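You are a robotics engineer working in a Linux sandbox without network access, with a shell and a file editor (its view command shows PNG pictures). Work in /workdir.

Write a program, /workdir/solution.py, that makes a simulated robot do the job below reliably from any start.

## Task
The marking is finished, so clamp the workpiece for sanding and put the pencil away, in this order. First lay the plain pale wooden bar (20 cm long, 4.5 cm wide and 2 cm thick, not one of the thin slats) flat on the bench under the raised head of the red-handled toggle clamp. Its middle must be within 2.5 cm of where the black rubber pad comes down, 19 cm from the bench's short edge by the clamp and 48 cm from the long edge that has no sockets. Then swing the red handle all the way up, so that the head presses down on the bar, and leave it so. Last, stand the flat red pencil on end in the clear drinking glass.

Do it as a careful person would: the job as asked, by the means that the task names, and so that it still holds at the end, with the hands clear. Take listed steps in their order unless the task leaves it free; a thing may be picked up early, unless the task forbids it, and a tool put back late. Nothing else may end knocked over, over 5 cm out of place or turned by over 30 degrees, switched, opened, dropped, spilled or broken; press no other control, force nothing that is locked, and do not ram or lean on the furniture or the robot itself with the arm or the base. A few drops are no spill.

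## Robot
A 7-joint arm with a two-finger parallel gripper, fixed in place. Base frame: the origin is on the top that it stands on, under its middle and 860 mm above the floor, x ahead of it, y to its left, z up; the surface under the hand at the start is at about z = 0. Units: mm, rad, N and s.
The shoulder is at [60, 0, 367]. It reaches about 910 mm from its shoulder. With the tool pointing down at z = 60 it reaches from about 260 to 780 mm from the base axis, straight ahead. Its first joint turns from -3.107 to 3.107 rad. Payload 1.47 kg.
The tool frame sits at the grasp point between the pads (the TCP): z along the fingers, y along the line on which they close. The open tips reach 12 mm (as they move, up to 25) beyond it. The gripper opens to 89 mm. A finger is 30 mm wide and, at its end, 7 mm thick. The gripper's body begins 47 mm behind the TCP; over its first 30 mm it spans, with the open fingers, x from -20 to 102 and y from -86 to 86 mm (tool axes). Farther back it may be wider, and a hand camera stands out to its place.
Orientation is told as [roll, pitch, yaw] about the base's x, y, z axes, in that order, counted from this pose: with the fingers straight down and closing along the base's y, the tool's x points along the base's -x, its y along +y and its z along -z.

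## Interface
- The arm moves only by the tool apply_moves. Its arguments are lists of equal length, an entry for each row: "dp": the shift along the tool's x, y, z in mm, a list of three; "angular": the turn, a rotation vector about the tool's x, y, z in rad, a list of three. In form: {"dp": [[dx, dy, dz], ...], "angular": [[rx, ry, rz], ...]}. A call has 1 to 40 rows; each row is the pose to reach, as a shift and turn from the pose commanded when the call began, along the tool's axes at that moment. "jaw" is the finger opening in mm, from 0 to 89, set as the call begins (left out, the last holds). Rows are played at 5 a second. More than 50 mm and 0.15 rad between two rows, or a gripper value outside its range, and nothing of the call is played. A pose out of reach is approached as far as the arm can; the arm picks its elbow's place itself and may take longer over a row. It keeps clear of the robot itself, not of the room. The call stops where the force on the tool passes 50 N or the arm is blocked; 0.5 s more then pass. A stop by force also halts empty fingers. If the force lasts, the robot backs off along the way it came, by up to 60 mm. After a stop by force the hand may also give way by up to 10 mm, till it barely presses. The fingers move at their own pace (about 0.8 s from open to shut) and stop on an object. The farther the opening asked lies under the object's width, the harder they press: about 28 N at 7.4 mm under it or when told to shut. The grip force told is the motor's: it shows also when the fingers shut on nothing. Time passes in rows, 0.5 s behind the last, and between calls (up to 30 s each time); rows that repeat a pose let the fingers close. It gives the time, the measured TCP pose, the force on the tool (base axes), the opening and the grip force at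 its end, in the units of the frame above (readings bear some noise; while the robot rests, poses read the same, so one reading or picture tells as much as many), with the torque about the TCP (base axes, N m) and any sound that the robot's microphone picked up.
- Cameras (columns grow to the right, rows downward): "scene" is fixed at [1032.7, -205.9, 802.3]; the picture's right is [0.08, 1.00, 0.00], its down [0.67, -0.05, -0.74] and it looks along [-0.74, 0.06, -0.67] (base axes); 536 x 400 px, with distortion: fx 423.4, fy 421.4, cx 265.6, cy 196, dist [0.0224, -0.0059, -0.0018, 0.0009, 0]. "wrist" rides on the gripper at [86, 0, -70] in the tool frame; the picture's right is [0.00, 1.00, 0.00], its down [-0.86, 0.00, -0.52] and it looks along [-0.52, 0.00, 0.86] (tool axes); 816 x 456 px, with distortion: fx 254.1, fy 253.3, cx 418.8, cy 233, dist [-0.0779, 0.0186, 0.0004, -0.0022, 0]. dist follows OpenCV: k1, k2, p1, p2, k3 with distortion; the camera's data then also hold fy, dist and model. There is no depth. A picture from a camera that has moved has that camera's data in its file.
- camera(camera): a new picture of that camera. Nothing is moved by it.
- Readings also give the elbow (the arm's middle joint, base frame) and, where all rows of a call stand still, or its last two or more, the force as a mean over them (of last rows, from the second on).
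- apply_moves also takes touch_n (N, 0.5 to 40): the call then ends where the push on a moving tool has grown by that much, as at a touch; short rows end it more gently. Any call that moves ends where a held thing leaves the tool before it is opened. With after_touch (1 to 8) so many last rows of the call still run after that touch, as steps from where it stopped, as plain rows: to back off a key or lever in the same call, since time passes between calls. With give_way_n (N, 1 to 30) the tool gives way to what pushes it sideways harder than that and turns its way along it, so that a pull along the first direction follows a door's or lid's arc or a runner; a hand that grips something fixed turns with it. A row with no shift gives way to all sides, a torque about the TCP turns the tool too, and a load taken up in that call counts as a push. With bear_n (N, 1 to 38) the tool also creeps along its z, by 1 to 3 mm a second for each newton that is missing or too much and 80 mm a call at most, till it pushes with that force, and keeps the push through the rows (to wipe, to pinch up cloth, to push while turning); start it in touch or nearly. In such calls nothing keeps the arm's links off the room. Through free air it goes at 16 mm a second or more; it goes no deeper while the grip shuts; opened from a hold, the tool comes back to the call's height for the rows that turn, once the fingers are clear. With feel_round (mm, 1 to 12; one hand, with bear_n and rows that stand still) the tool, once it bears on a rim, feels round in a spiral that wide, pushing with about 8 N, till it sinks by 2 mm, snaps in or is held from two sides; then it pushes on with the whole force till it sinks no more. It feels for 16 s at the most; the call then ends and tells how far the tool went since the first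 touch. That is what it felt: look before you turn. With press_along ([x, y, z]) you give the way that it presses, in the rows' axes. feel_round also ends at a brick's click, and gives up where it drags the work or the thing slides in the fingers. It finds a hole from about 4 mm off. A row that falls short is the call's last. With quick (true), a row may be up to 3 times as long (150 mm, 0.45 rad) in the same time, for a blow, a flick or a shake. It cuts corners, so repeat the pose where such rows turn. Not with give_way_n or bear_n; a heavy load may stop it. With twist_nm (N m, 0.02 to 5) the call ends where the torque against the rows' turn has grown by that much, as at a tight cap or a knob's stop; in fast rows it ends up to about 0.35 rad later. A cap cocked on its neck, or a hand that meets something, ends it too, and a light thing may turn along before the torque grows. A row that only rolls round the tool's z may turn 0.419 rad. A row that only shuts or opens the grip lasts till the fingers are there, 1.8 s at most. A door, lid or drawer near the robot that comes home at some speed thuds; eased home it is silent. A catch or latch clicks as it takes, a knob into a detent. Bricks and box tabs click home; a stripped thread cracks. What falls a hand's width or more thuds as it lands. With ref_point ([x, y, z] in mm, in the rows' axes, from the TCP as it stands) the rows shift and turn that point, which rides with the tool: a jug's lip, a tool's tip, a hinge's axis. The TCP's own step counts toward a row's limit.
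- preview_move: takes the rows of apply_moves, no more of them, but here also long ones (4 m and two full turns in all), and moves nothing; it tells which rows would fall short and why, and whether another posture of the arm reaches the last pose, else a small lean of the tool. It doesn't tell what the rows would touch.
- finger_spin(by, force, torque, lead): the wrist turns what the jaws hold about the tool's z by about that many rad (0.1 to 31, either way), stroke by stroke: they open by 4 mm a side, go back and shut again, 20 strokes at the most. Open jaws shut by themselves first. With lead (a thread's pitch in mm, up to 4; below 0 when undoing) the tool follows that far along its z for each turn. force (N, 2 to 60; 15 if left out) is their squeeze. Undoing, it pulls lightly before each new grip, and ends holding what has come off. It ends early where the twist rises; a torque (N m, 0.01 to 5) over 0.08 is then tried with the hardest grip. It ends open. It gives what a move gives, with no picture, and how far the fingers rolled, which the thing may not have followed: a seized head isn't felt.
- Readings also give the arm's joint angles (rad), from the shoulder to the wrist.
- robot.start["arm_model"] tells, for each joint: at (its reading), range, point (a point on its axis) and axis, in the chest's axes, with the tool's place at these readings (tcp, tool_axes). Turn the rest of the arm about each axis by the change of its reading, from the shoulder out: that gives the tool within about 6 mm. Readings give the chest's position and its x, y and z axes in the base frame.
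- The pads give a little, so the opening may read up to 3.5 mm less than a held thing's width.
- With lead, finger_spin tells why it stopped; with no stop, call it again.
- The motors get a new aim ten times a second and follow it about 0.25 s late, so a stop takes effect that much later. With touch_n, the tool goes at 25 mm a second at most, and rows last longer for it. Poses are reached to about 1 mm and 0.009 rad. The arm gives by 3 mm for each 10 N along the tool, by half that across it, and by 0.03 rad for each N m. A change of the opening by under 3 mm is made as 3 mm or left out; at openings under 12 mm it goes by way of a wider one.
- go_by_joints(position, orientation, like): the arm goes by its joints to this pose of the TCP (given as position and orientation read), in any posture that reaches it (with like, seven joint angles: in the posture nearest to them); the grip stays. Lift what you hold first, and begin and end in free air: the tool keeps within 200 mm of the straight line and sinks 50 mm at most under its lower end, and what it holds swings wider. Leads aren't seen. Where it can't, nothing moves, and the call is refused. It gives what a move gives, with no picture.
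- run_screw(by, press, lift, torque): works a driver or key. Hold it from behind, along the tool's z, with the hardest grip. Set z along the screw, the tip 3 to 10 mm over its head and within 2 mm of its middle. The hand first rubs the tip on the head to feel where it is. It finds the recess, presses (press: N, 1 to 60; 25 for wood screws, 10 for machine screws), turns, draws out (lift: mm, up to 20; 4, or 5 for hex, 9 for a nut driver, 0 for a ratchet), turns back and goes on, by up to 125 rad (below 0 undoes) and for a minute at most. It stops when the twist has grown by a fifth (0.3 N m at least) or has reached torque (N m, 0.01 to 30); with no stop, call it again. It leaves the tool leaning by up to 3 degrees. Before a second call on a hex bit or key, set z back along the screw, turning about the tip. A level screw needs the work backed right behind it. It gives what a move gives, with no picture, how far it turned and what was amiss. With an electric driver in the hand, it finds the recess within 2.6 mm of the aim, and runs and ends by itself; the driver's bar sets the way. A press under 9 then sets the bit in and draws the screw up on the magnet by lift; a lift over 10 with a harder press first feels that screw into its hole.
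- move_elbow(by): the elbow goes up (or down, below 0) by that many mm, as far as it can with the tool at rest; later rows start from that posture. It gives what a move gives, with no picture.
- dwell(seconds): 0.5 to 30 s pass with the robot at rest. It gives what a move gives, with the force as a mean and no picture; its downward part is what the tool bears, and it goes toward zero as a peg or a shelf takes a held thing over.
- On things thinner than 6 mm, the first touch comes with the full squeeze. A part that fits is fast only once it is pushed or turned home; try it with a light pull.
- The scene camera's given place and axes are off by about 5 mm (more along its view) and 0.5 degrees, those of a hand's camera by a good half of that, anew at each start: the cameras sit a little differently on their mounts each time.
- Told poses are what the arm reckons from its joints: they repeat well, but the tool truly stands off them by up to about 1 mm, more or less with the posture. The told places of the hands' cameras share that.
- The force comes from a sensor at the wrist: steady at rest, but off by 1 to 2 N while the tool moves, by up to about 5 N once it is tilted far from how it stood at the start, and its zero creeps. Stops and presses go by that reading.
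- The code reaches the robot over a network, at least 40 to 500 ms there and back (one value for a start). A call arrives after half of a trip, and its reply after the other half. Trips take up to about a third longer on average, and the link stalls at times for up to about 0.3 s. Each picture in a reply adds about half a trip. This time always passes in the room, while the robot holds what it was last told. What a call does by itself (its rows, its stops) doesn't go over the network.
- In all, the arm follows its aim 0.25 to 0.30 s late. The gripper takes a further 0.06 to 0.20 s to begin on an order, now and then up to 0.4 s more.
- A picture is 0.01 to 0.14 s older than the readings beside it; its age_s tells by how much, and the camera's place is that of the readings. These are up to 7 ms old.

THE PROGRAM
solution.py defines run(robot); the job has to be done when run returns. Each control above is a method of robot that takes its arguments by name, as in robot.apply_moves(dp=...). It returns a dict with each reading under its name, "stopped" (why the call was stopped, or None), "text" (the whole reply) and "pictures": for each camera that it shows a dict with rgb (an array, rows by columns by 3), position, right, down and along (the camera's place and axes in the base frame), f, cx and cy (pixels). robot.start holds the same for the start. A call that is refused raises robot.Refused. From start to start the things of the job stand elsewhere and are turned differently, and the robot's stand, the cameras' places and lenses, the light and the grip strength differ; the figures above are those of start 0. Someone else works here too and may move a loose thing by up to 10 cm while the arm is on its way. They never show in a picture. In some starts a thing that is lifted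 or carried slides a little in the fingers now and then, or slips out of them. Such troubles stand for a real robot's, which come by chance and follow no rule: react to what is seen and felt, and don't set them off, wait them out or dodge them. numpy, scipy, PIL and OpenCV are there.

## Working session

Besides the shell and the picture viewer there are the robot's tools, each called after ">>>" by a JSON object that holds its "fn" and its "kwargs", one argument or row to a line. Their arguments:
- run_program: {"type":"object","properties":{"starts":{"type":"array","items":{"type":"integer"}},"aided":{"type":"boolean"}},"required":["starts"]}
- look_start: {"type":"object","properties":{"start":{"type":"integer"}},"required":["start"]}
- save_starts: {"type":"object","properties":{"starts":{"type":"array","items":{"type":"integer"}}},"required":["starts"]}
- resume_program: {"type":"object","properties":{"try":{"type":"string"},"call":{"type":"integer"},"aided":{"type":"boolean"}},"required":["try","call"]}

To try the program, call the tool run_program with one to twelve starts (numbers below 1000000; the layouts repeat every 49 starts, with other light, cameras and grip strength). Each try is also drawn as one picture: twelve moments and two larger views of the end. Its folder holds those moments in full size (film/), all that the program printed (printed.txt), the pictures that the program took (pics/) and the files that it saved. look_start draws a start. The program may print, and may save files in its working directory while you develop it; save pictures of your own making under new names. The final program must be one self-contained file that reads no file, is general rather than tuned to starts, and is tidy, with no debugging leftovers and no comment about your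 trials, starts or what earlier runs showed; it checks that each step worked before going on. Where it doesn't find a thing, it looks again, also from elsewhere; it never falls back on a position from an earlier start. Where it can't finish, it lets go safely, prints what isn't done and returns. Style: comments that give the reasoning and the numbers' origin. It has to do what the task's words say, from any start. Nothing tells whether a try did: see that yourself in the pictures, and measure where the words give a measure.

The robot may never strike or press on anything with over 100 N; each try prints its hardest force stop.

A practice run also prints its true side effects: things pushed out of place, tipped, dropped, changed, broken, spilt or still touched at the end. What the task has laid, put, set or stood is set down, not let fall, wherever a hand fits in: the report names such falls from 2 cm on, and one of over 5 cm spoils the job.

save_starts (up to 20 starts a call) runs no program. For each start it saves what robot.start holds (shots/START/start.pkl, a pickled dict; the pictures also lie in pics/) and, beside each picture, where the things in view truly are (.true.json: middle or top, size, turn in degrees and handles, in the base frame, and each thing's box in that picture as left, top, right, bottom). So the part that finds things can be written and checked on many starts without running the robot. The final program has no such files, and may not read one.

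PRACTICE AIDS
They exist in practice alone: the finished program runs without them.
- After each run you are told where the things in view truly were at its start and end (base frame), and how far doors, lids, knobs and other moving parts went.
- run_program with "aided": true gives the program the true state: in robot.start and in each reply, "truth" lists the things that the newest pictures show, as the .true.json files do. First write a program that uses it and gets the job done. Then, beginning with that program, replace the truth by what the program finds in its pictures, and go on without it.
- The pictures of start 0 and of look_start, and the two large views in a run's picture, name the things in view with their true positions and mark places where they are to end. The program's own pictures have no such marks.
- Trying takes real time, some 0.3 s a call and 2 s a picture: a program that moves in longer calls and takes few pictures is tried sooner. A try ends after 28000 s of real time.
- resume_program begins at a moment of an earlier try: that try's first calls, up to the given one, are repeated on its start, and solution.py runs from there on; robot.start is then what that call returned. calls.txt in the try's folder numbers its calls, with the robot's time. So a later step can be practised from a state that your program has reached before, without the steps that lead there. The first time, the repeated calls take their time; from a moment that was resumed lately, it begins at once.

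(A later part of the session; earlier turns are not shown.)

```bash
cd /workdir; ls dev; cat dev/build.sh; wc -l dev/p*.py
```

```text
a.png
b.png
build.sh
common.py
ds.py
ed.py
lib.py
mk_resume.py
p0_head.py
p0_head.v1
p1_robot.py
p1_robot.v1
p2_see.py
p2_see.v1
p2_see.v2
p2_see.v3
p2_see.v4
p2_truth.py
p3_job.py
p3_job.v1
p3_job.v2
p3_job.v3
p3_job.v4
p9_log.py
sc0.png
sc12.png
sc24.png
sheet.py
t1.py
t_cal.py
t_dbg.py
t_draw.py
t_fing.py
t_follow.py
t_glob.py
t_grip.py
t_hand.py
t_hand2.py
t_hand3.py
t_handle.py
t_ik.py
t_known.py
t_len.py
t_links.py
t_low.py
t_moved.py
t_plan.py
t_plan2.py
t_prof.py
t_res.py
t_see.py
t_shape.py
t_slips.py
tab.py
wr0.png
wr12.png
wr24.png
x_base.py
x_glass.py
x_hand.py
x_rel.py
#!/bin/bash
# build.sh truth | log | final
cd /workdir/dev
case $1 in
truth) cat p0_head.py p1_robot.py p2_truth.py p3_job.py p9_log.py;;
log) cat p0_head.py p1_robot.py p2_see.py p3_job.py p9_log.py;;
final) cat p0_head.py p1_robot.py p2_see.py p3_job.py;;
esac > ../solution.py
  117 dev/p0_head.py
  367 dev/p1_robot.py
  330 dev/p2_see.py
   16 dev/p2_truth.py
  771 dev/p3_job.py
   40 dev/p9_log.py
 1641 total
```

```bash
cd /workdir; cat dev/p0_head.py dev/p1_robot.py
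```

```text
"""Clamp the wooden bar under the toggle clamp, then stand the pencil in the glass.

Everything is found in the pictures: first roughly from high up, then again from close by just
before it is touched. Grips and ways are chosen among many candidates by reach and clearance,
heights are felt, and each step is checked before the next begins.

Units are mm, rad and N. Places are in the base frame unless a comment says otherwise. The
clamp's frame has its origin on the bench under the lever's pivot, u along the pivot's axis
(toward the bench's middle) and v from the head toward the handle (toward the sockets).
"""
import contextlib
import functools
import itertools
from collections import Counter, namedtuple

import cv2
import numpy as np
from scipy.spatial.transform import Rotation

UP = np.array([0.0, 0.0, 1.0])
TOOL_DOWN = np.diag([-1.0, 1.0, -1.0])  # the tool's axes at orientation [0, 0, 0]

# Sizes of the things: the bar's are the task's, the others are measured in the pictures.
BAR_LENGTH, BAR_WIDTH, BAR_HEIGHT = 200.0, 45.0, 19.0
PENCIL_RED, PENCIL_POINT, PENCIL_WIDTH, PENCIL_HEIGHT = 145.0, 15.0, 14.0, 7.0
GLASS_RADIUS, GLASS_MOUTH, GLASS_HEIGHT, GLASS_FLOOR = 39.0, 36.0, 92.0, 12.0  # mouth: inner radius
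PIVOT_HEIGHT = 42.0
HANDLE_DOWN, HANDLE_UP = np.radians(35.0), np.radians(90.0)  # the handle's angle over level
# The head is 80 mm long and level when shut, so in the clamp's frame the pad lands here. That is
# the task's spot, 19 cm from the short edge and 48 cm from the long one.
PAD_SPOT = np.array([0.0, -80.0, 0.0])
SHORT_EDGE, LONG_EDGE = PAD_SPOT[0] - 190.0, PAD_SPOT[1] - 480.0  # their u and v

Place = namedtuple("Place", "x y yaw")


class GiveUp(Exception):
    """The job can't be carried on."""


class Retry(Exception):
    """A step went wrong in a way that a new look and a new attempt may mend."""


class NoWay(Retry):
    """None of the ways that were considered is both in reach and clear."""


# ------------------------------------------------------------------------------------ geometry

def heading(angle):
    """Level unit vector(s) at this angle."""
    angle = np.asarray(angle, float)
    return np.stack([np.cos(angle), np.sin(angle), np.zeros_like(angle)], -1)


def turn(axis, angle):
    """Rotation matrix (or matrices, for an array of angles) about a unit axis."""
    x, y, z = axis
    cross = np.array([[0, -z, y], [z, 0, -x], [-y, x, 0]])
    angle = np.asarray(angle, float)[..., None, None]
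    return np.eye(3) + np.sin(angle) * cross + (1 - np.cos(angle)) * (cross @ cross)


def wrap(angle, period=2 * np.pi):
    return (angle + period / 2) % period - period / 2


def to_base(place, local):
    """Points given in a thing's own frame, in the base frame."""
    return np.asarray(local, float) @ turn(UP, place.yaw).T + (place.x, place.y, 0.0)


def to_local(place, points):
    return (np.asarray(points, float) - (place.x, place.y, 0.0)) @ turn(UP, place.yaw)


def middle(place):
    return np.array([place.x, place.y, 0.0])


def apart(a, b):
    return float(np.hypot(a.x - b.x, a.y - b.y))


def tool_axes(yaw, lean=0.0):
    """Axes of a tool with its camera toward yaw and its tips swung that way by lean."""
    return turn(UP, yaw) @ turn((0, 1, 0), -lean) @ np.diag([1.0, -1.0, -1.0])


def lever_point(angle, along, across=0.0, side=0.0):
    """A point of the lever in the clamp's frame: along the handle, toward the head, along u."""
    c, s = np.cos(angle), np.sin(angle)
    return np.array([side, along * c - across * s, PIVOT_HEIGHT + along * s + across * c])


def between(a, b, count):
    """count poses, evenly spaced, from just after pose a up to pose b."""
    share = np.arange(1, count + 1)[:, None] / count
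    spin = Rotation.from_matrix(a[1].T @ b[1]).as_rotvec()
    return list(zip(a[0] + share * (b[0] - a[0]),
                    a[1] @ Rotation.from_rotvec(share * spin).as_matrix()))


def angle_between(axes_a, axes_b):
    return float(np.arccos(np.clip((np.trace(axes_a.T @ axes_b) - 1) / 2, -1, 1)))


def shifted(pose, shift):
    return pose[0] + shift, pose[1]


def backed(pose, distance):
    """The pose drawn back along the fingers."""
    return shifted(pose, -distance * pose[1][:, 2])


# ------------------------------------------------------------------------ the robot's own shape

FINGER_HALF_WIDTH = 15.0


def tip_reach(opening):
    """How far the tips stand beyond the TCP: they ride on 55 mm links, from 12 mm out to 25."""
    return np.sqrt(55.0 ** 2 - (opening / 2 - 9.0) ** 2) - 30.0


def tip_drop(opening, lean):
    """How far the lowest finger corner of a leaning tool lies under the TCP."""
    return tip_reach(opening) * np.cos(lean) + FINGER_HALF_WIDTH * abs(np.sin(lean))


def finger_balls(opening):
    """Balls (x, y, z, radius; tool frame) that fill the fingers from their tips to the pads' top."""
    tip = tip_reach(opening)
    return np.array([(x, side * (opening / 2 + radius), tip - back, radius)
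                     for side in (-1, 1) for x, back, radius in
                     ((-11, 4, 4), (0, 4, 4), (11, 4, 4), (-9, 20, 6), (9, 20, 6))])


def palm_balls(opening):
    """Balls that fill the rest of the hand, as measured in the scene camera's pictures."""
    tip = tip_reach(opening)
    balls = [(92, 0, -78, 26), (62, 0, -102, 17),                        # camera and its stalk
             (0, 0, -165, 42), (0, -42, -163, 13), (0, 0, -205, 44), (0, 0, -250, 48)]  # flange, wrist
    for side in (-1, 1):
        balls += [(0, side * (opening / 2 + 12), tip - 42, 15),          # knuckles
                  (0, side * (0.42 * opening + 36), tip - 68, 15),
                  (-6, side * 37, -60, 15), (14, side * 37, -60, 15),    # tapered body
                  (4, side * 16, -70, 26), (2, side * 24, -97, 32), (0, side * 16, -128, 38),
                  (-44, side * 8, -88, 17), (-44, side * 8, -106, 17)]   # black box on its back
    return np.array(balls, float)


def rod_balls(start, end, radius, count):
    return np.c_[np.linspace(start, end, count), np.full(count, radius)]


def placed(balls, positions, axes):
    """Tool-frame balls at one or many poses of the tool."""
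    centres = positions[..., None, :] + balls[:, :3] @ np.swapaxes(axes, -1, -2)
    radii = np.broadcast_to(balls[:, 3:], centres.shape[:-1] + (1,))
    return np.concatenate([centres, radii], -1)


class Kinematics:
    """The arm's model from robot.start, for many postures at once."""

    def __init__(self, start):
        model, chest = start["arm_model"], np.array(start["chest position"])
        self.at = np.array(model["at"])
        self.low, self.high = np.array(model["range"]).T
        self.points = np.array(model["point"]) + chest
        self.axes = np.array(model["axis"])
        self.axes /= np.linalg.norm(self.axes, axis=1)[:, None]
        self.tcp = np.array(model["tcp"]) + chest
        self.tool = Rotation.from_matrix(np.array(model["tool_axes"]).T).as_matrix()
        self.shoulder = self.points[0]

    def forward(self, q):
        """The tool's position and axes, and each joint's point and axis."""
        spin = np.broadcast_to(np.eye(3), q.shape[:-1] + (3, 3))
        shift = np.zeros(q.shape[:-1] + (3,))
        points, axes = [], []
        for i in range(7):
            points.append(spin @ self.points[i] + shift)
            axes.append(spin @ self.axes[i])
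            spin = spin @ turn(self.axes[i], q[..., i] - self.at[i])
            shift = points[-1] - spin @ self.points[i]
        return spin @ self.tcp + shift, spin @ self.tool, np.stack(points, -2), np.stack(axes, -2)

    def inverse(self, positions, axes, q, steps):
        """Damped least squares from the postures q; gives the postures and which ones arrived."""
        lever = 250.0  # mm that weigh as much as one radian
        for step in range(steps + 1):
            at, tool, points, spins = self.forward(q)
            twist = Rotation.from_matrix(axes @ np.swapaxes(tool, 1, 2)).as_rotvec()
            error = np.c_[(positions - at) / lever, twist]
            if step == steps:
                return q, np.linalg.norm(error, axis=1) < 0.012
            rates = np.concatenate([np.cross(spins, at[:, None] - points) / lever, spins], -1)
            solve = rates @ np.linalg.inv(np.swapaxes(rates, 1, 2) @ rates + 1e-3 * np.eye(6))
            # The spare joint keeps the others off their ends, and else the elbow up.
            wish = np.maximum(self.low + 0.5 - q, 0) - np.maximum(q - self.high + 0.5, 0)
            wish[:, 2] -= 0.2 * q[:, 2]
            wish *= 0.6 * min(1.0, (steps - 1 - step) / 3)
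            rest = error - np.einsum("nji,nj->ni", rates, wish)
            change = wish + np.einsum("nij,nj->ni", solve, rest)
            change /= np.maximum(1, np.abs(change).max(1, keepdims=True) / 0.4)
            q = np.clip(q + change, self.low + 0.05, self.high - 0.05)

    def seeds(self, position, axes):
        """Elbow-up postures that face the wrist's place, with the hand rolled various ways."""
        wrist = position - 200 * axes[:, 2] - self.shoulder
        facing = np.arctan2(wrist[1], wrist[0])
        return [[facing, 0.4, 0, 1.8, 0, 1.0, roll] for roll in (-2.3, 0.0, 2.3)] + \
               [[facing - 0.7 * way, 0.6, way, 1.8, -0.5 * way, 1.0, -2.3 * way] for way in (-1, 1)]

    def strain(self, q):
        """A cost for joints near their ends, an arm nearly straight and an elbow swung aside."""
        room = np.minimum(q - self.low, self.high - q)
        straight = np.maximum(1.15 - q[..., 3], 0) / 0.4  # the arm is straight at 0.4 rad
        return ((np.maximum(0.4 - room, 0) / 0.25) ** 2).sum(-1) + straight ** 2 + 0.3 * q[..., 2] ** 2

    def link_balls(self, points):
        """Balls that fill the arm from the elbow to the wrist (links are about 11 cm thick)."""
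        share = np.linspace(0, 1, 5)[:, None]
        centres = points[..., 3:4, :] * (1 - share) + points[..., 5:6, :] * share
        return np.concatenate([centres, np.full(centres.shape[:-1] + (1,), 58.0)], -1)


# ------------------------------------------------------------------------------ what is in the way

# An upright box with a level outline that is swollen by `swell`, so it can be a cylinder too.
Block = namedtuple("Block", "place half_x half_y bottom top swell")


def box(frame, low, high):
    x, y, _ = to_base(frame, (np.array(low) + high) / 2)
    return Block(Place(x, y, frame.yaw), (high[0] - low[0]) / 2, (high[1] - low[1]) / 2,
                 low[2], high[2], 0.0)


def cylinder(x, y, radius, top):
    return Block(Place(x, y, 0.0), 0.0, 0.0, 0.0, top, radius)


# The robot's stand, measured in the scene pictures: plate, round foot, column and post.
STAND = [box(Place(0, 0, 0), (-132, -128, 65), (132, 228, 105)), cylinder(0, 0, 140, 70),
         cylinder(60, 0, 50, 330), cylinder(-95, 180, 32, 1100)]

# The bench's fittings as keep-out boxes in the clamp's frame, measured in the pictures.
FITTINGS = [((-25, -35, 0), (25, 35, 6)), ((-12, -23, 0), (12, 23, 68)),  # clamp: foot, cheeks
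            ((-178, 68, 0), (-23, 292, 42)),       # red tray
            ((108, 100, 0), (252, 240, 50)),       # charger
            ((250, 130, 0), (420, 250, 30)),       # its cord
            ((340, 185, 0), (420, 250, 130)),      # socket
            ((290, 250, 0), (1700, 340, 175)),     # back board
            ((-200, 335, 0), (580, 800, 370)),     # hood behind the bench
            ((380, 270, 0), (900, 400, 1200)),     # cable that hangs from above
            ((505, 15, 0), (635, 245, 220)),       # glue gun
            ((690, 50, 0), (870, 250, 190)),       # sander
            ((595, -135, 0), (930, -15, 55)),      # cleat with screws
            ((555, -235, 0), (800, -150, 48)),     # screwdriver
            ((880, -560, 0), (1700, 250, 220))]    # tools on the bench's other half


def lever_blocks(clamp, angle, spots):
    """Cubes round points of the lever, each given as (along, across, half size)."""
    return [box(clamp, lever_point(angle, along, across) - half, lever_point(angle, along, across) + half)
            for along, across, half in spots]


def head_blocks(clamp, angle):
    return lever_blocks(clamp, angle, [(0, 35, 9), (0, 58, 9), (2, 80, 12), (-18, 80, 11)])


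def handle_blocks(clamp, angle):
    return lever_blocks(clamp, angle, [(along, 0, 11) for along in (40, 65, 90, 113)])


def clearance(balls, blocks):
    """The least gap between the blocks and the balls (..., n, 4); below 0 they overlap."""
    x, y, z, radius = np.moveaxis(balls.astype(np.float32), -1, 0)
    least = np.full(balls.shape[:-2], 1e3, np.float32)
    for block in blocks:
        c, s = float(np.cos(block.place.yaw)), float(np.sin(block.place.yaw))
        dx, dy = x - float(block.place.x), y - float(block.place.y)
        out_x = np.abs(dx * c + dy * s) - block.half_x
        out_y = np.abs(dy * c - dx * s) - block.half_y
        level = np.sqrt(np.maximum(out_x, 0) ** 2 + np.maximum(out_y, 0) ** 2) - block.swell
        height = np.maximum(np.maximum(z - block.top, block.bottom - z), 0)
        gap = np.sqrt(np.maximum(level, 0) ** 2 + height ** 2) - radius
        least = np.minimum(least, gap.min(-1))
    return least


def over_bench(balls):
    return (balls[..., 2] - balls[..., 3]).min(-1)


def crowding(gap):
    """A cost for a gap: none from 30 mm on, and forbidding under the 4 mm that the cameras miss by."""
    return np.where(gap < 4, np.inf, 4 * (np.maximum(30 - gap, 0) / 26) ** 3)


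def path_crowding(path, opening, blocks, load=None):
    """The crowding of the hand, and of what it holds, along a list of poses."""
    positions, axes = map(np.array, zip(*path))
    palm = placed(palm_balls(opening), positions, axes)
    rest = finger_balls(opening) if load is None else np.r_[finger_balls(opening), load]
    gap = min(clearance(palm, blocks).min(), over_bench(palm).min(),
              clearance(placed(rest, positions, axes), blocks).min())
    return float(crowding(gap))


# -------------------------------------------------------------------------------------- moving

# A candidate: its cost so far, the poses that the tool is to run through, and what it stands for.
Option = namedtuple("Option", "cost path choice")


class Arm:
    """The robot's controls in base-frame poses, with its last readings."""

    def __init__(self, robot):
        self.robot = robot
        self.model = Kinematics(robot.start)
        self.load = None  # tool-frame balls that fill what the hand holds
        self.variety = 0.0  # how much chance adds to the options' costs
        self.random = np.random.default_rng(0)
        self.note(robot.start)

    def note(self, reply):
        axes = Rotation.from_euler("xyz", reply["orientation"]).as_matrix() @ TOOL_DOWN
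        self.pose = (np.array(reply["position"], float), axes)
        self.q = np.array(reply["joint angles"], float)
        self.opening = float(reply["gripper_width"])
        self.force = np.array(reply["contact_force"], float)
        return reply["stopped"]

    def rows(self, poses):
        position, axes = self.pose
        return dict(dp=[(axes.T @ (p - position)).tolist() for p, _ in poses],
                    angular=[Rotation.from_matrix(axes.T @ a).as_rotvec().tolist() for _, a in poses])

    def reaches(self, path):
        """Whether the robot itself expects to get through these poses from where it stands."""
        some = [path[i] for i in np.unique(np.linspace(0, len(path) - 1, 40).round().astype(int))]
        return "would fall short" not in self.robot.preview_move(**self.rows(some))

    def move(self, *poses, step=25.0, **settings):
        """Straight lines through the poses, at step mm a row. Gives why it stopped, or None."""
        rows, last = [], self.pose
        for pose in poses:
            count = max(np.linalg.norm(pose[0] - last[0]) / step, angle_between(last[1], pose[1]) / 0.1)
            rows += between(last, pose, max(1, int(np.ceil(count))))
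            last = pose
        for first in range(0, len(rows), 40):
            batch = rows[first:first + 40]
            stopped = self.note(self.robot.apply_moves(**self.rows(batch), **settings))
            if stopped:
                return stopped
            # A pose out of reach isn't reported as a stop. Under load the arm gives 0.3 mm a newton.
            if np.linalg.norm(self.pose[0] - batch[-1][0]) > 5 + 0.4 * np.linalg.norm(self.force):
                return "the arm fell short"
        return None

    def must_move(self, *poses, **settings):
        stopped = self.move(*poses, **settings)
        if stopped:
            raise Retry(stopped)

    def set_jaw(self, opening):
        self.move(self.pose, jaw=float(opening))

    def feel_down(self, lowest, push):
        """Sink till something pushes back, at most to this height. Tells whether something did."""
        position, axes = self.pose
        stopped = self.move((np.r_[position[:2], lowest], axes), step=2.0, touch_n=push)
        if stopped and "force" not in stopped:
            raise Retry(stopped)
        return bool(stopped)

    def rank(self, options, blocks, stay=False):
        """The options that the arm can run through, best first, each with the posture to begin in.

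        With stay, only the posture that the arm has now is considered."""
        options = sorted((o for o in options if np.isfinite(o.cost)), key=lambda o: o.cost)[:400]
        if not options:
            return []
        seeds = [[self.q] + ([] if stay else self.model.seeds(*o.path[0])) for o in options]
        owner = np.repeat(np.arange(len(options)), len(seeds[0]))
        q = np.concatenate(seeds)
        cost = np.array([o.cost + self.variety * self.random.random() for o in options])[owner]
        worst = np.zeros(len(q))
        for k in range(max(len(o.path) for o in options)):
            poses = [options[i].path[min(k, len(options[i].path) - 1)] for i in owner]
            before = q
            q, arrived = self.model.inverse(*map(np.array, zip(*poses)), q, 5 if k else 30)
            if k == 0:
                first = q
                cost = cost + 0.05 * np.abs(q - self.q).sum(1)
            else:
                arrived &= np.abs(q - before).max(1) < 0.9
            links = self.model.link_balls(self.model.forward(q)[2])
            gap = np.minimum(clearance(links, blocks), over_bench(links))
            worst = np.maximum(worst, self.model.strain(q) + crowding(gap))
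            keep = arrived & np.isfinite(worst)
            owner, q, first, cost, worst = (a[keep] for a in (owner, q, first, cost, worst))
            if not len(q):
                return []
        ranked = {}
        for i in np.argsort(cost + worst):
            ranked.setdefault(owner[i], (options[owner[i]]._replace(cost=cost[i] + worst[i]), first[i]))
        return list(ranked.values())

    def posture_gap(self, q, blocks):
        positions, axes, points, _ = self.model.forward(q)
        hand = [finger_balls(self.opening), palm_balls(self.opening)]
        hand = placed(np.concatenate(hand + ([] if self.load is None else [self.load])), positions, axes)
        balls = np.concatenate([hand, self.model.link_balls(points)], -2)
        return np.minimum(clearance(balls, blocks), over_bench(balls))

    def joint_route(self, goal, blocks):
        """Postures from here to goal: straight, or by way of the nearest posture that stays clear."""
        wanted = min(35.0, self.posture_gap(np.array([self.q, goal]), blocks).min() - 3)
        spread = np.linspace(0, 1, 500)[:, None] * (0.5, 0.7, 0.3, 0.7, 0.6, 0.8, 0.5)
        share = self.random.uniform(0.2, 0.8, (500, 1))
        vias = self.q + share * (goal - self.q) + spread * self.random.normal(size=(500, 7))
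        for via in np.clip(vias, self.model.low + 0.15, self.model.high - 0.15):
            way = np.r_[np.linspace(self.q, via, 25), np.linspace(via, goal, 25)]
            if self.posture_gap(way, blocks).min() >= wanted:
                return [via, goal] if (via != vias[0]).any() else [goal]
        raise NoWay("no clear way for the arm")

    def travel(self, pose, goal, blocks):
        """Go through free air to a pose, and arrive in the posture goal.

        The hops are short, so that the arm stays near the way that was checked."""
        last = self.q
        hops = []
        for via in self.joint_route(goal, blocks):
            count = int(np.ceil(np.abs((via - last) * (1, 1, 1, 1, 0.7, 0.7, 0.4)).max() / 0.7))
            hops += list(np.linspace(last, via, max(count, 1) + 1)[1:])
            last = via
        for q in hops:
            position, axes = pose if q is hops[-1] else self.model.forward(q)[:2]
            orientation = Rotation.from_matrix(axes @ TOOL_DOWN).as_euler("xyz")
            try:
                reply = self.robot.go_by_joints(position=position.tolist(), like=q.tolist(),
                                                orientation=orientation.tolist())
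            except self.robot.Refused as refusal:
                if self.move((position, axes), step=30.0):
                    raise NoWay(f"the arm can't get there ({refusal})")
            else:
                if self.note(reply):
                    raise Retry(reply["stopped"])

    def best_from_here(self, options, blocks):
        """The best option that the robot can run through just as it stands, or None."""
        ranked = self.rank(options, blocks, stay=True)[:25]
        return next((option for option, _ in ranked if self.reaches(option.path)), None)

    def begin(self, options, blocks):
        """Travel to the first pose of the best option that the robot can run through; give it."""
        trouble, trips, standing_at = "no way that is in reach and clear", 0, None
        for option, posture in self.rank(options, blocks)[:30]:
            if standing_at is None or np.abs(posture - standing_at).max() > 0.05:
                trips += 1
                if trips > 4:
                    break
                standing_at = None
                try:
                    self.travel(option.path[0], posture, blocks)
                except NoWay as failure:
                    trouble = str(failure)
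                    continue
                standing_at = posture
            if len(option.path) == 1 or self.reaches(option.path):
                return option
        raise NoWay(trouble)
```

```bash
cd /workdir; cat dev/p2_see.py dev/p9_log.py
```

```text
# -------------------------------------------------------------------------------------- seeing
#
# Each thing is a set of probes at known 3-D points. A place is scored by reading the picture at
# these points and comparing neighbours, so neither exposure nor colour cast enters.

class View:
    """A picture without lens distortion, as maps that are NaN where the bench can't be seen."""

    def __init__(self, picture, hand=None, offset=(0, 0, 0)):
        """For the wrist camera, hand is the tool's pose and the fingers' opening, and offset is how
        far the camera stands off its told place, along the tool's axes."""
        rgb = np.asarray(picture["rgb"], np.float32)
        lens = np.array([[picture["f"], 0, picture["cx"]],
                         [0, picture.get("fy", picture["f"]), picture["cy"]], [0, 0, 1]])
        margin = 40  # px by which the straightened picture may outgrow the bent one
        ideal = lens + [[0, 0, margin], [0, 0, margin], [0, 0, 0]]
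        size = (rgb.shape[1] + 2 * margin, rgb.shape[0] + 2 * margin)
        bend = cv2.initUndistortRectifyMap(lens, np.array(picture.get("dist", np.zeros(5)), float),
                                           None, ideal, size, cv2.CV_32FC1)
        # The 10 grey levels keep the grain in black parts from counting as colour.
        logs = np.log(cv2.GaussianBlur(rgb, (0, 0), 0.6) + 10)
        red, green, blue = (cv2.remap(logs[..., i].copy(), *bend, cv2.INTER_LINEAR, borderValue=np.nan)
                            for i in range(3))
        self.position = np.array(picture["position"], float) + (hand[0][1] @ offset if hand else 0)
        axes = Rotation.from_matrix([picture["right"], picture["down"], picture["along"]]).as_matrix()
        self.matrix = ideal @ np.c_[axes, -axes @ self.position]
        self.hand = hand
        # Wood gets darker from red to green to blue in even steps; red paint drops at once.
        self.maps = {"light": (red + green + blue) / 3, "red": red - 2 * green + blue, "grey": blue - red}
        if hand:
            covered = self.hand_outline(size) > 0
            for values in self.maps.values():
                values[covered] = np.nan
            self.maps["light with hand"] = green

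    def pixels(self, points):
        seen = np.asarray(points) @ self.matrix[:, :3].T + self.matrix[:, 3]
        return seen[..., :2] / np.maximum(seen[..., 2:], 1.0)

    def hand_outline(self, size):
        """The pixels that the fingers and the palm cover, a little generously."""
        (position, axes), opening = self.hand
        tip, inner = tip_reach(opening), opening / 2 - 1
        parts = [[(-25, 25), (-50, 50), (-110, -46)]]
        for side in (-1, 1):
            parts += [[(-17, 17), (side * inner, side * (inner + thick)), (tip - far, tip - near)]
                      for thick, near, far in ((10, -1, 20), (14, 20, 44), (21, 44, 60), (34, 58, 85))]
        mask = np.zeros(size[::-1], np.uint8)
        for spans in parts:
            corners = self.pixels(position + np.array(list(itertools.product(*spans))) @ axes.T)
            cv2.fillConvexPoly(mask, cv2.convexHull(corners.round().astype(np.int32)), 1)
        return mask

    def read(self, name, places, probes):
        """A map's values for probes (..., 3) of a thing at each of the places (n, 3): (n, ...)."""
        x, y, z = probes.reshape(-1, 3).T
        ex, ey, ez, shift = self.matrix.T[:, :, None]
        # Picture coordinates are linear in x, y, cos(yaw) and sin(yaw) till they are divided by depth.
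        weights = np.stack([ex + 0 * x, ey + 0 * x, ex * x + ey * y, ey * x - ex * y, ez * z + shift], 1)
        terms = np.c_[places[:, :2], np.cos(places[:, 2]), np.sin(places[:, 2]), np.ones(len(places))]
        column, row, depth = terms.astype(np.float32) @ weights.astype(np.float32)
        depth = np.maximum(depth, 1.0)
        values = cv2.remap(self.maps[name], column / depth, row / depth, cv2.INTER_LINEAR,
                           borderValue=np.nan)
        return values.reshape(len(places), *probes.shape[:-1])

    def at(self, name, points):
        """A map's values at points (n, ..., 3)."""
        where = self.pixels(points).astype(np.float32).reshape(len(points), -1, 2)
        values = cv2.remap(self.maps[name], where, None, cv2.INTER_LINEAR, borderValue=np.nan)
        return values.reshape(points.shape[:-1])


def camera_offset(views):
    """How far the hand camera stands off the place that these views assume, along the tool's axes.

    It sits differently on its mount each time, by up to a centimetre. The dark fingers are in
    every picture and their place is known, so their outline against the bench tells."""
    inner, tip, x = views[0].hand[1] / 2, tip_reach(views[0].hand[1]), FINGER_HALF_WIDTH
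    edges = []  # points on the outline, each with the way out of the finger
    for side, k in itertools.product((-1, 1), range(4)):
        edges += [((x, side * (inner + 2.5 + k), tip), (0, 0, 1)),         # the 7 mm thick end
                  ((x, side * (inner + 7), tip - 3 - 2 * k), (0, side, 0)),  # the back
                  ((6 * k - 9, side * inner, tip), (0, -side, 0)),           # the pad's end
                  ((-x, side * inner, tip - 5 - 5 * k), (0, -side, 0))]      # its far side
    points, outward = np.moveaxis(np.array(edges, float), 1, 0)
    best = np.zeros(3)
    for step, count in ((2.0, 11), (1.0, 3), (0.5, 3), (0.2, 3)):
        offsets = best + step * np.array(list(itertools.product(range(-count, count + 1), repeat=3)))
        pairs = points + np.array([-1, 1])[:, None, None] * max(step, 0.6) * outward
        probes = pairs - offsets[:, None, None]
        lights = np.array([view.at("light with hand", view.hand[0][0] + probes @ view.hand[0][1].T)
                           for view in views])
        contrast = np.nan_to_num(lights[:, :, 1] - lights[:, :, 0]).clip(-0.3, 1.5)
        best = offsets[contrast.mean((0, 2)).argmax()]
    return best


def agreement(contrast, usual, hidden=0.0):
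    """How well probes show a contrast, over the last axis: 0 for none, near 1 from the usual on."""
    return np.where(np.isfinite(contrast), np.tanh(np.maximum(contrast, 0) / usual), hidden).mean(-1)


def outline_probes(length, width, height, reaches):
    """Probes at these distances outside a rectangle: (distance, side or end, station, 3)."""
    stations = np.linspace(-0.44, 0.44, 6)
    probes = np.full((len(reaches), 4, len(stations), 3), float(height))
    for i, out in enumerate(reaches):
        for edge, side in enumerate((-1, 1)):
            long_side, end = probes[i, edge], probes[i, edge + 2]
            long_side[:, 0], long_side[:, 1] = stations * length, side * (width / 2 + out)
            end[:, 0], end[:, 1] = side * (length / 2 + out), stations * 0.7 * width
    return probes


def outline_score(contrast, usual):
    """The worse side and the worse end count extra, which rules out the slats: they are shorter."""
    edges = agreement(contrast, usual, hidden=0.25)
    return 0.6 * edges.mean(1) + 0.25 * edges[:, :2].min(1) + 0.15 * edges[:, 2:].min(1)


def bar_score(view, places, reach):
    """The bar's top, but for 3 mm of dark end, is lighter than the shade round it.

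    At a far end the bar hides that shade, and the step is small, or only a thin dark line. An end
    in the hand's shadow is darker than the bench instead, which counts half."""
    probes = outline_probes(BAR_LENGTH - 3, BAR_WIDTH, BAR_HEIGHT, (-reach, reach / 3, reach))
    inside, edge, outside = np.moveaxis(view.read("light", places, probes), 1, 0)
    step = inside - np.minimum(edge, outside)
    step[:, 2:] = np.maximum(step, (outside - inside) / 2)[:, 2:]
    return outline_score(step, np.array([[0.25], [0.25], [0.12], [0.12]]))


def pencil_score(view, places, reach):
    """The pencil's sides are as red as its top, so its outline is that at half its height.

    It lies flat or, after a fall, on its narrow edge."""
    scores = []
    for width, height in itertools.permutations((PENCIL_WIDTH, PENCIL_HEIGHT)):
        probes = outline_probes(PENCIL_RED, width, height / 2, (-reach, reach))
        inside, outside = np.moveaxis(view.read("red", places, probes), 1, 0)
        scores.append(outline_score(inside - outside, 0.3))
    return np.max(scores, 0)


def glass_score(view, places, reach):
    """Clear glass shows little but its rim, which is a thin dark ring."""
    radii = GLASS_RADIUS - 1 + np.array([-reach - 2, 0, reach + 2])
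    probes = radii[:, None, None] * heading(np.arange(24) * np.pi / 12) + GLASS_HEIGHT * UP
    inside, rim, outside = np.moveaxis(view.read("light", places, probes), 1, 0)
    return agreement(np.minimum(inside, outside) - rim, 0.12)


def foot_score(view, places, reach):
    """The clamp's foot is a grey steel plate of 50 by 70 mm."""
    probes = outline_probes(50, 70, 3, (-reach, reach))
    inside, outside = np.moveaxis(view.read("grey", places, probes), 1, 0)
    return agreement(inside - outside, 0.2).mean(1)


def grey_patch_score(view, places):
    """A cheap hint of the foot, whichever way it is turned."""
    grey = view.read("grey", places, np.array([20, 60])[:, None, None] * heading(np.arange(12) * np.pi / 6))
    return agreement(grey[:, 0] - grey[:, 1], 0.2)


def handle_score(view, places, reach, angle):
    """The handle's red grip is 18 mm thick, and runs from 52 to 122 mm from the pivot."""
    pairs = [[lever_point(angle, along, 0, side * (9 + out)) for out in (-reach, reach)]
             for side in (-1, 1) for along in (62, 78, 94, 110)]
    pairs += [[lever_point(angle, 122 + out, across) for out in (-reach, reach)] for across in (-4, 4)]
    red = view.read("red", places, np.array(pairs))
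    return agreement(red[..., 0] - red[..., 1], 0.3)


def clamp_score(view, places, reach):
    """The open clamp: foot, handle, and the black pad of 20 mm on the raised head."""
    pad = lever_point(HANDLE_DOWN, -20, 80)
    probes = pad + np.array([10 - reach, 10 + reach])[:, None, None] * heading(np.linspace(-np.pi, 0, 5))
    inside, outside = np.moveaxis(view.read("light", places, probes), 1, 0)
    return (0.45 * foot_score(view, places, reach) + 0.35 * handle_score(view, places, reach, HANDLE_DOWN)
            + 0.2 * agreement(outside - inside, 0.5))


# How a thing is searched for: its score, the rough grid, and the least score that counts from
# close by. That lies between what the thing itself and what the slats, tray and stains score.
Kind = namedtuple("Kind", "score step yaws least")
KINDS = {"bar": Kind(bar_score, 6.0, np.radians(np.arange(0, 180, 4)), 0.62),
         "pencil": Kind(pencil_score, 6.0, np.radians(np.arange(0, 180, 5)), 0.72),
         "glass": Kind(glass_score, 2.0, [0.0], 0.52),
         "clamp": Kind(clamp_score, 6.0, np.radians(np.arange(0, 360, 6)), 0.62)}


def spots_round(centre, radius, step):
    """A grid of points (x, y) that fills a circle."""
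    offsets = np.stack(np.meshgrid(*[np.arange(-radius, radius, step)] * 2), -1).reshape(-1, 2)
    return offsets[np.hypot(*offsets.T) < radius] + centre[:2]


def in_batches(function, places):
    return np.concatenate([function(places[i:i + 8000]) for i in range(0, len(places), 8000)] + [[]])


def climb(score, start, reach):
    """From a place up to the nearest top of score(places, reach), on ever finer grids."""
    best = np.array(start, float)
    grid = np.array(list(itertools.product((0, -1, 1, -2, 2), repeat=3))) * (0.6, 0.6, 0.006) * reach
    for shrink in (1, 0.5, 0.25, 0.125):
        scores = score(best + shrink * grid, reach)
        best = best + shrink * grid[scores.argmax()]
    return float(scores.max()), Place(*best)


def sightings(name, view, spots):
    """The likeliest places of a thing round these spots (x, y), with their scores, best first."""
    kind = KINDS[name]
    score = functools.partial(kind.score, view)
    places = np.c_[spots, np.zeros(len(spots))]
    column, row = view.pixels(places).T
    rows, columns = view.maps["light"].shape
    places = places[(column > 0) & (column < columns) & (row > -60) & (row < rows)]
    if name == "clamp":
        places = places[in_batches(functools.partial(grey_patch_score, view), places) > 0.35]
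    places = np.c_[np.repeat(places[:, :2], len(kind.yaws), 0), np.tile(kind.yaws, len(places))]
    scores = in_batches(lambda some: score(some, kind.step), places)
    found = []
    while len(found) < 6 and (scores > 0).any():
        rough = places[scores.argmax()]
        scores[np.hypot(*(places - rough)[:, :2].T) < 20] = 0
        _, place = climb(score, rough, 4.0)
        # Long edges fit anywhere along them, and faint ends don't show on the rough grid.
        line = place + np.arange(-50, 51)[:, None] * heading(place.yaw)
        found.append(climb(score, line[score(line, 2.5).argmax()], 2.0))
    return sorted(found, reverse=True)


def leads(name, views, spots):
    """The three places where a thing most likely is, from far away. Pictures that agree add up."""
    seen = [(score - KINDS[name].least + 0.25, view.hand is not None, place)
            for view in views for score, place in sightings(name, view, spots)]
    seen = [sighting for sighting in seen if sighting[0] > 0]
    ranked = []
    while seen and len(ranked) < 3:
        groups = [[s for s in seen if apart(s[2], place) < 25] for _, _, place in seen]
        best = max(groups, key=lambda group: sum(s[0] ** 2 for s in group))
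        # The hand camera is nearer and its own place better known, so it is the one to go by.
        ranked.append(max(best, key=lambda s: s[0] + 0.2 * s[1])[2])
        seen = [s for s in seen if s not in best]
    return ranked


def recognise(name, view, spots, known=None):
    """A thing's place round these spots, or None.

    Where it was known to lie a moment ago, less evidence will do: the fingers and their shadow
    may cover some of it."""
    found = sightings(name, view, spots)
    if known:
        score = functools.partial(KINDS[name].score, view)
        fit, place = climb(score, climb(score, known, 4.0)[1], 2.0)
        found.append((fit + 0.15, place))
    fit, place = max(found, default=(0.0, None))
    return place if fit >= KINDS[name].least else None


def halfway(a, b):
    return Place((a.x + b.x) / 2, (a.y + b.y) / 2, a.yaw + wrap(b.yaw - a.yaw) / 2)


def handle_angle(view, clamp):
    """The handle's angle over level, or None if it isn't seen."""
    angles = np.radians(np.arange(30, 96))
    scores = [handle_score(view, np.array([clamp]), 4.0, angle)[0] for angle in angles]
    if max(scores) < 0.6:
        return None
    # From above, the first 30 degrees of the swing run along the line of sight. They are taken for
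    # the lower stop, since a grip made there is deep enough to catch the handle in all of them.
    angle = angles[np.argmax(scores)]
    return min(angle, HANDLE_UP) if angle > HANDLE_DOWN + np.radians(33) else HANDLE_DOWN


# The pencil in the hand: its free length from the pads' lowest corner on, and its angle from the
# tool's x toward its z.
Held = namedtuple("Held", "free tilt")


def held_line(held):
    """The free end of the held pencil's red part and its direction, in the tool's frame."""
    direction = heading(held.tilt)[..., [0, 2, 1]]
    # The corner is 1 mm over the bench as the fingers shut, so 2.5 mm under the pencil's axis.
    corner = (-FINGER_HALF_WIDTH + 1.5, 0, tip_reach(PENCIL_WIDTH) - 2)
    return corner + np.asarray(held.free)[..., None] * direction, direction


def pencil_in_hand(view, gripped):
    """How the pencil that was gripped like this sits in the hand now, or None if it isn't seen.

    It can slide and turn between the pads. A shift to the side takes up the camera's error."""
    (position, axes), opening = view.hand
    slides, turns, sides = np.array(list(itertools.product(
        np.arange(-33, 34, 1.5), np.radians(np.arange(-30, 31, 1.5)), range(-5, 6)))).T
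    frees, tilts = gripped.free + slides, gripped.tilt + turns
    ends, directions = held_line(Held(frees, tilts))
    outline = outline_probes(PENCIL_RED, max(opening, PENCIL_HEIGHT), 0, (-1.5, 1.5))
    along, aside = outline[..., 0, None, None], outline[..., 1, None, None]
    probes = ends + (along - PENCIL_RED / 2) * directions + (aside + sides[:, None]) * (0, 1, 0)
    inside, outside = np.moveaxis(view.at("red", position + np.moveaxis(probes, 3, 0) @ axes.T), 1, 0)
    scores = outline_score(inside - outside, 1.0)
    if scores.max() < 0.4:
        return None
    # One camera hardly tells a longer, farther end from a shorter, nearer one, so of the seats that
    # fit, those within about 10 mm and 8 degrees of the first count most.
    weights = np.exp(40 * scores - 0.5 * (slides / 10) ** 2 - 0.5 * (turns / np.radians(8)) ** 2)
    return Held(*np.average([frees, tilts], 1, weights))


def pencil_in_glass(views, glass):
    """Whether all views show red along one line from the glass's floor up through its mouth."""
    feet, mouths = spots_round(middle(glass), 30.0, 5.0), spots_round(middle(glass), GLASS_MOUTH, 4.0)
    feet, mouths = np.insert(feet, 2, GLASS_FLOOR, 1), np.insert(mouths, 2, GLASS_HEIGHT, 1)
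    ways = (mouths[:, None] - feet).reshape(-1, 1, 3)
    ways /= np.linalg.norm(ways, axis=2, keepdims=True)
    lengths = np.linspace(0.15, 0.9, 8)[:, None] * PENCIL_RED
    probes = np.tile(feet, (len(mouths), 1))[:, None] + lengths * ways
    # Most probes fall on the bench, so their median is the wood's own redness.
    reds = [view.at("red", probes) for view in views]
    scores = [agreement(red - np.nanmedian(red) - 0.2, 0.3, hidden=0.5) for red in reds]
    return bool(np.min(scores, 0).max() > 0.7)




import pickle as _pk, time as _tm, sys as _sys
_run=run
TR=globals().get('TR',{})
class _Spy:
    def __init__(s,r):
        s._r=r; s.start=r.start; s.Refused=r.Refused; s.n=0; s.k=0; s.last=r.start; s.peak=0
        for t in r.start.get('truth',[]) or []: TR[t['name']]=t
        _pk.dump({k:v for k,v in r.start.items() if k!='pictures'},open('start.pkl','wb'))
    def __getattr__(s,n):
        f=getattr(s._r,n)
        def g(**k):
            s.k+=1
            st=[];fr=_sys._getframe(1)
            while fr:
                if fr.f_code.co_filename==g.__code__.co_filename: st.append(fr.f_code.co_name)
                fr=fr.f_back
            st='/'.join(x for x in st[::-1] if x not in('run','work','must_move','move','<module>'))
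            try: o=f(**k)
            except s.Refused as e: print(f'  #{s.k} {st} {n} REFUSED {e}'); raise
            for t in o.get('truth',[]) or []: TR[t['name']]=t
            if n=='camera':
                p=dict(o['pictures'][k['camera']]); p['rgb']=cv2.imencode('.png',np.ascontiguousarray(p['rgb']))[1]
                _pk.dump(dict(pic=p,camera=k['camera'],reading={a:b for a,b in s.last.items() if a not in('pictures','truth','arm_model')},truth=dict(TR),seen=[t['name'] for t in o.get('truth',[]) or []],stack=st,call=s.k),open(f'v{s.n:03d}.pkl','wb')); print(f'  #{s.k} {st} PIC v{s.n:03d} {k["camera"]}'); s.n+=1
            elif n=='preview_move':
                if 'would fall short' in o: print(f'  #{s.k} {st} PREVIEW',o['text'])
            else:
                s.last=o
                print(f'  #{s.k} {st} {n[:5]} t={o["t"]} p={o["position"]} F={o["contact_force"]} w={o["gripper_width"]} q={np.round(o["joint angles"],1).tolist()}',('like '+str(np.round(k['like'],1).tolist())) if 'like' in k and np.abs(np.array(k['like'])-o['joint angles']).max()>.2 else '',(o['stopped'] or '')[:70],*[l for l in o['text'].split('\n') if 'sound' in l or 'hear' in l])
            return o
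        return g
def run(robot):
    import io,contextlib
    t=_tm.process_time(); buf=io.StringIO()
    try:
        with contextlib.redirect_stdout(buf): _run(_Spy(robot))
    finally:
        _pk.dump(TR,open('end.pkl','wb')); open('log.txt','w').write(buf.getvalue())
        print('\n'.join(l[:200] for l in buf.getvalue().split('\n') if l and (not l.startswith('  ') or 'REFUSED' in l))[-900:]); print('cpu',round(_tm.process_time()-t))
```

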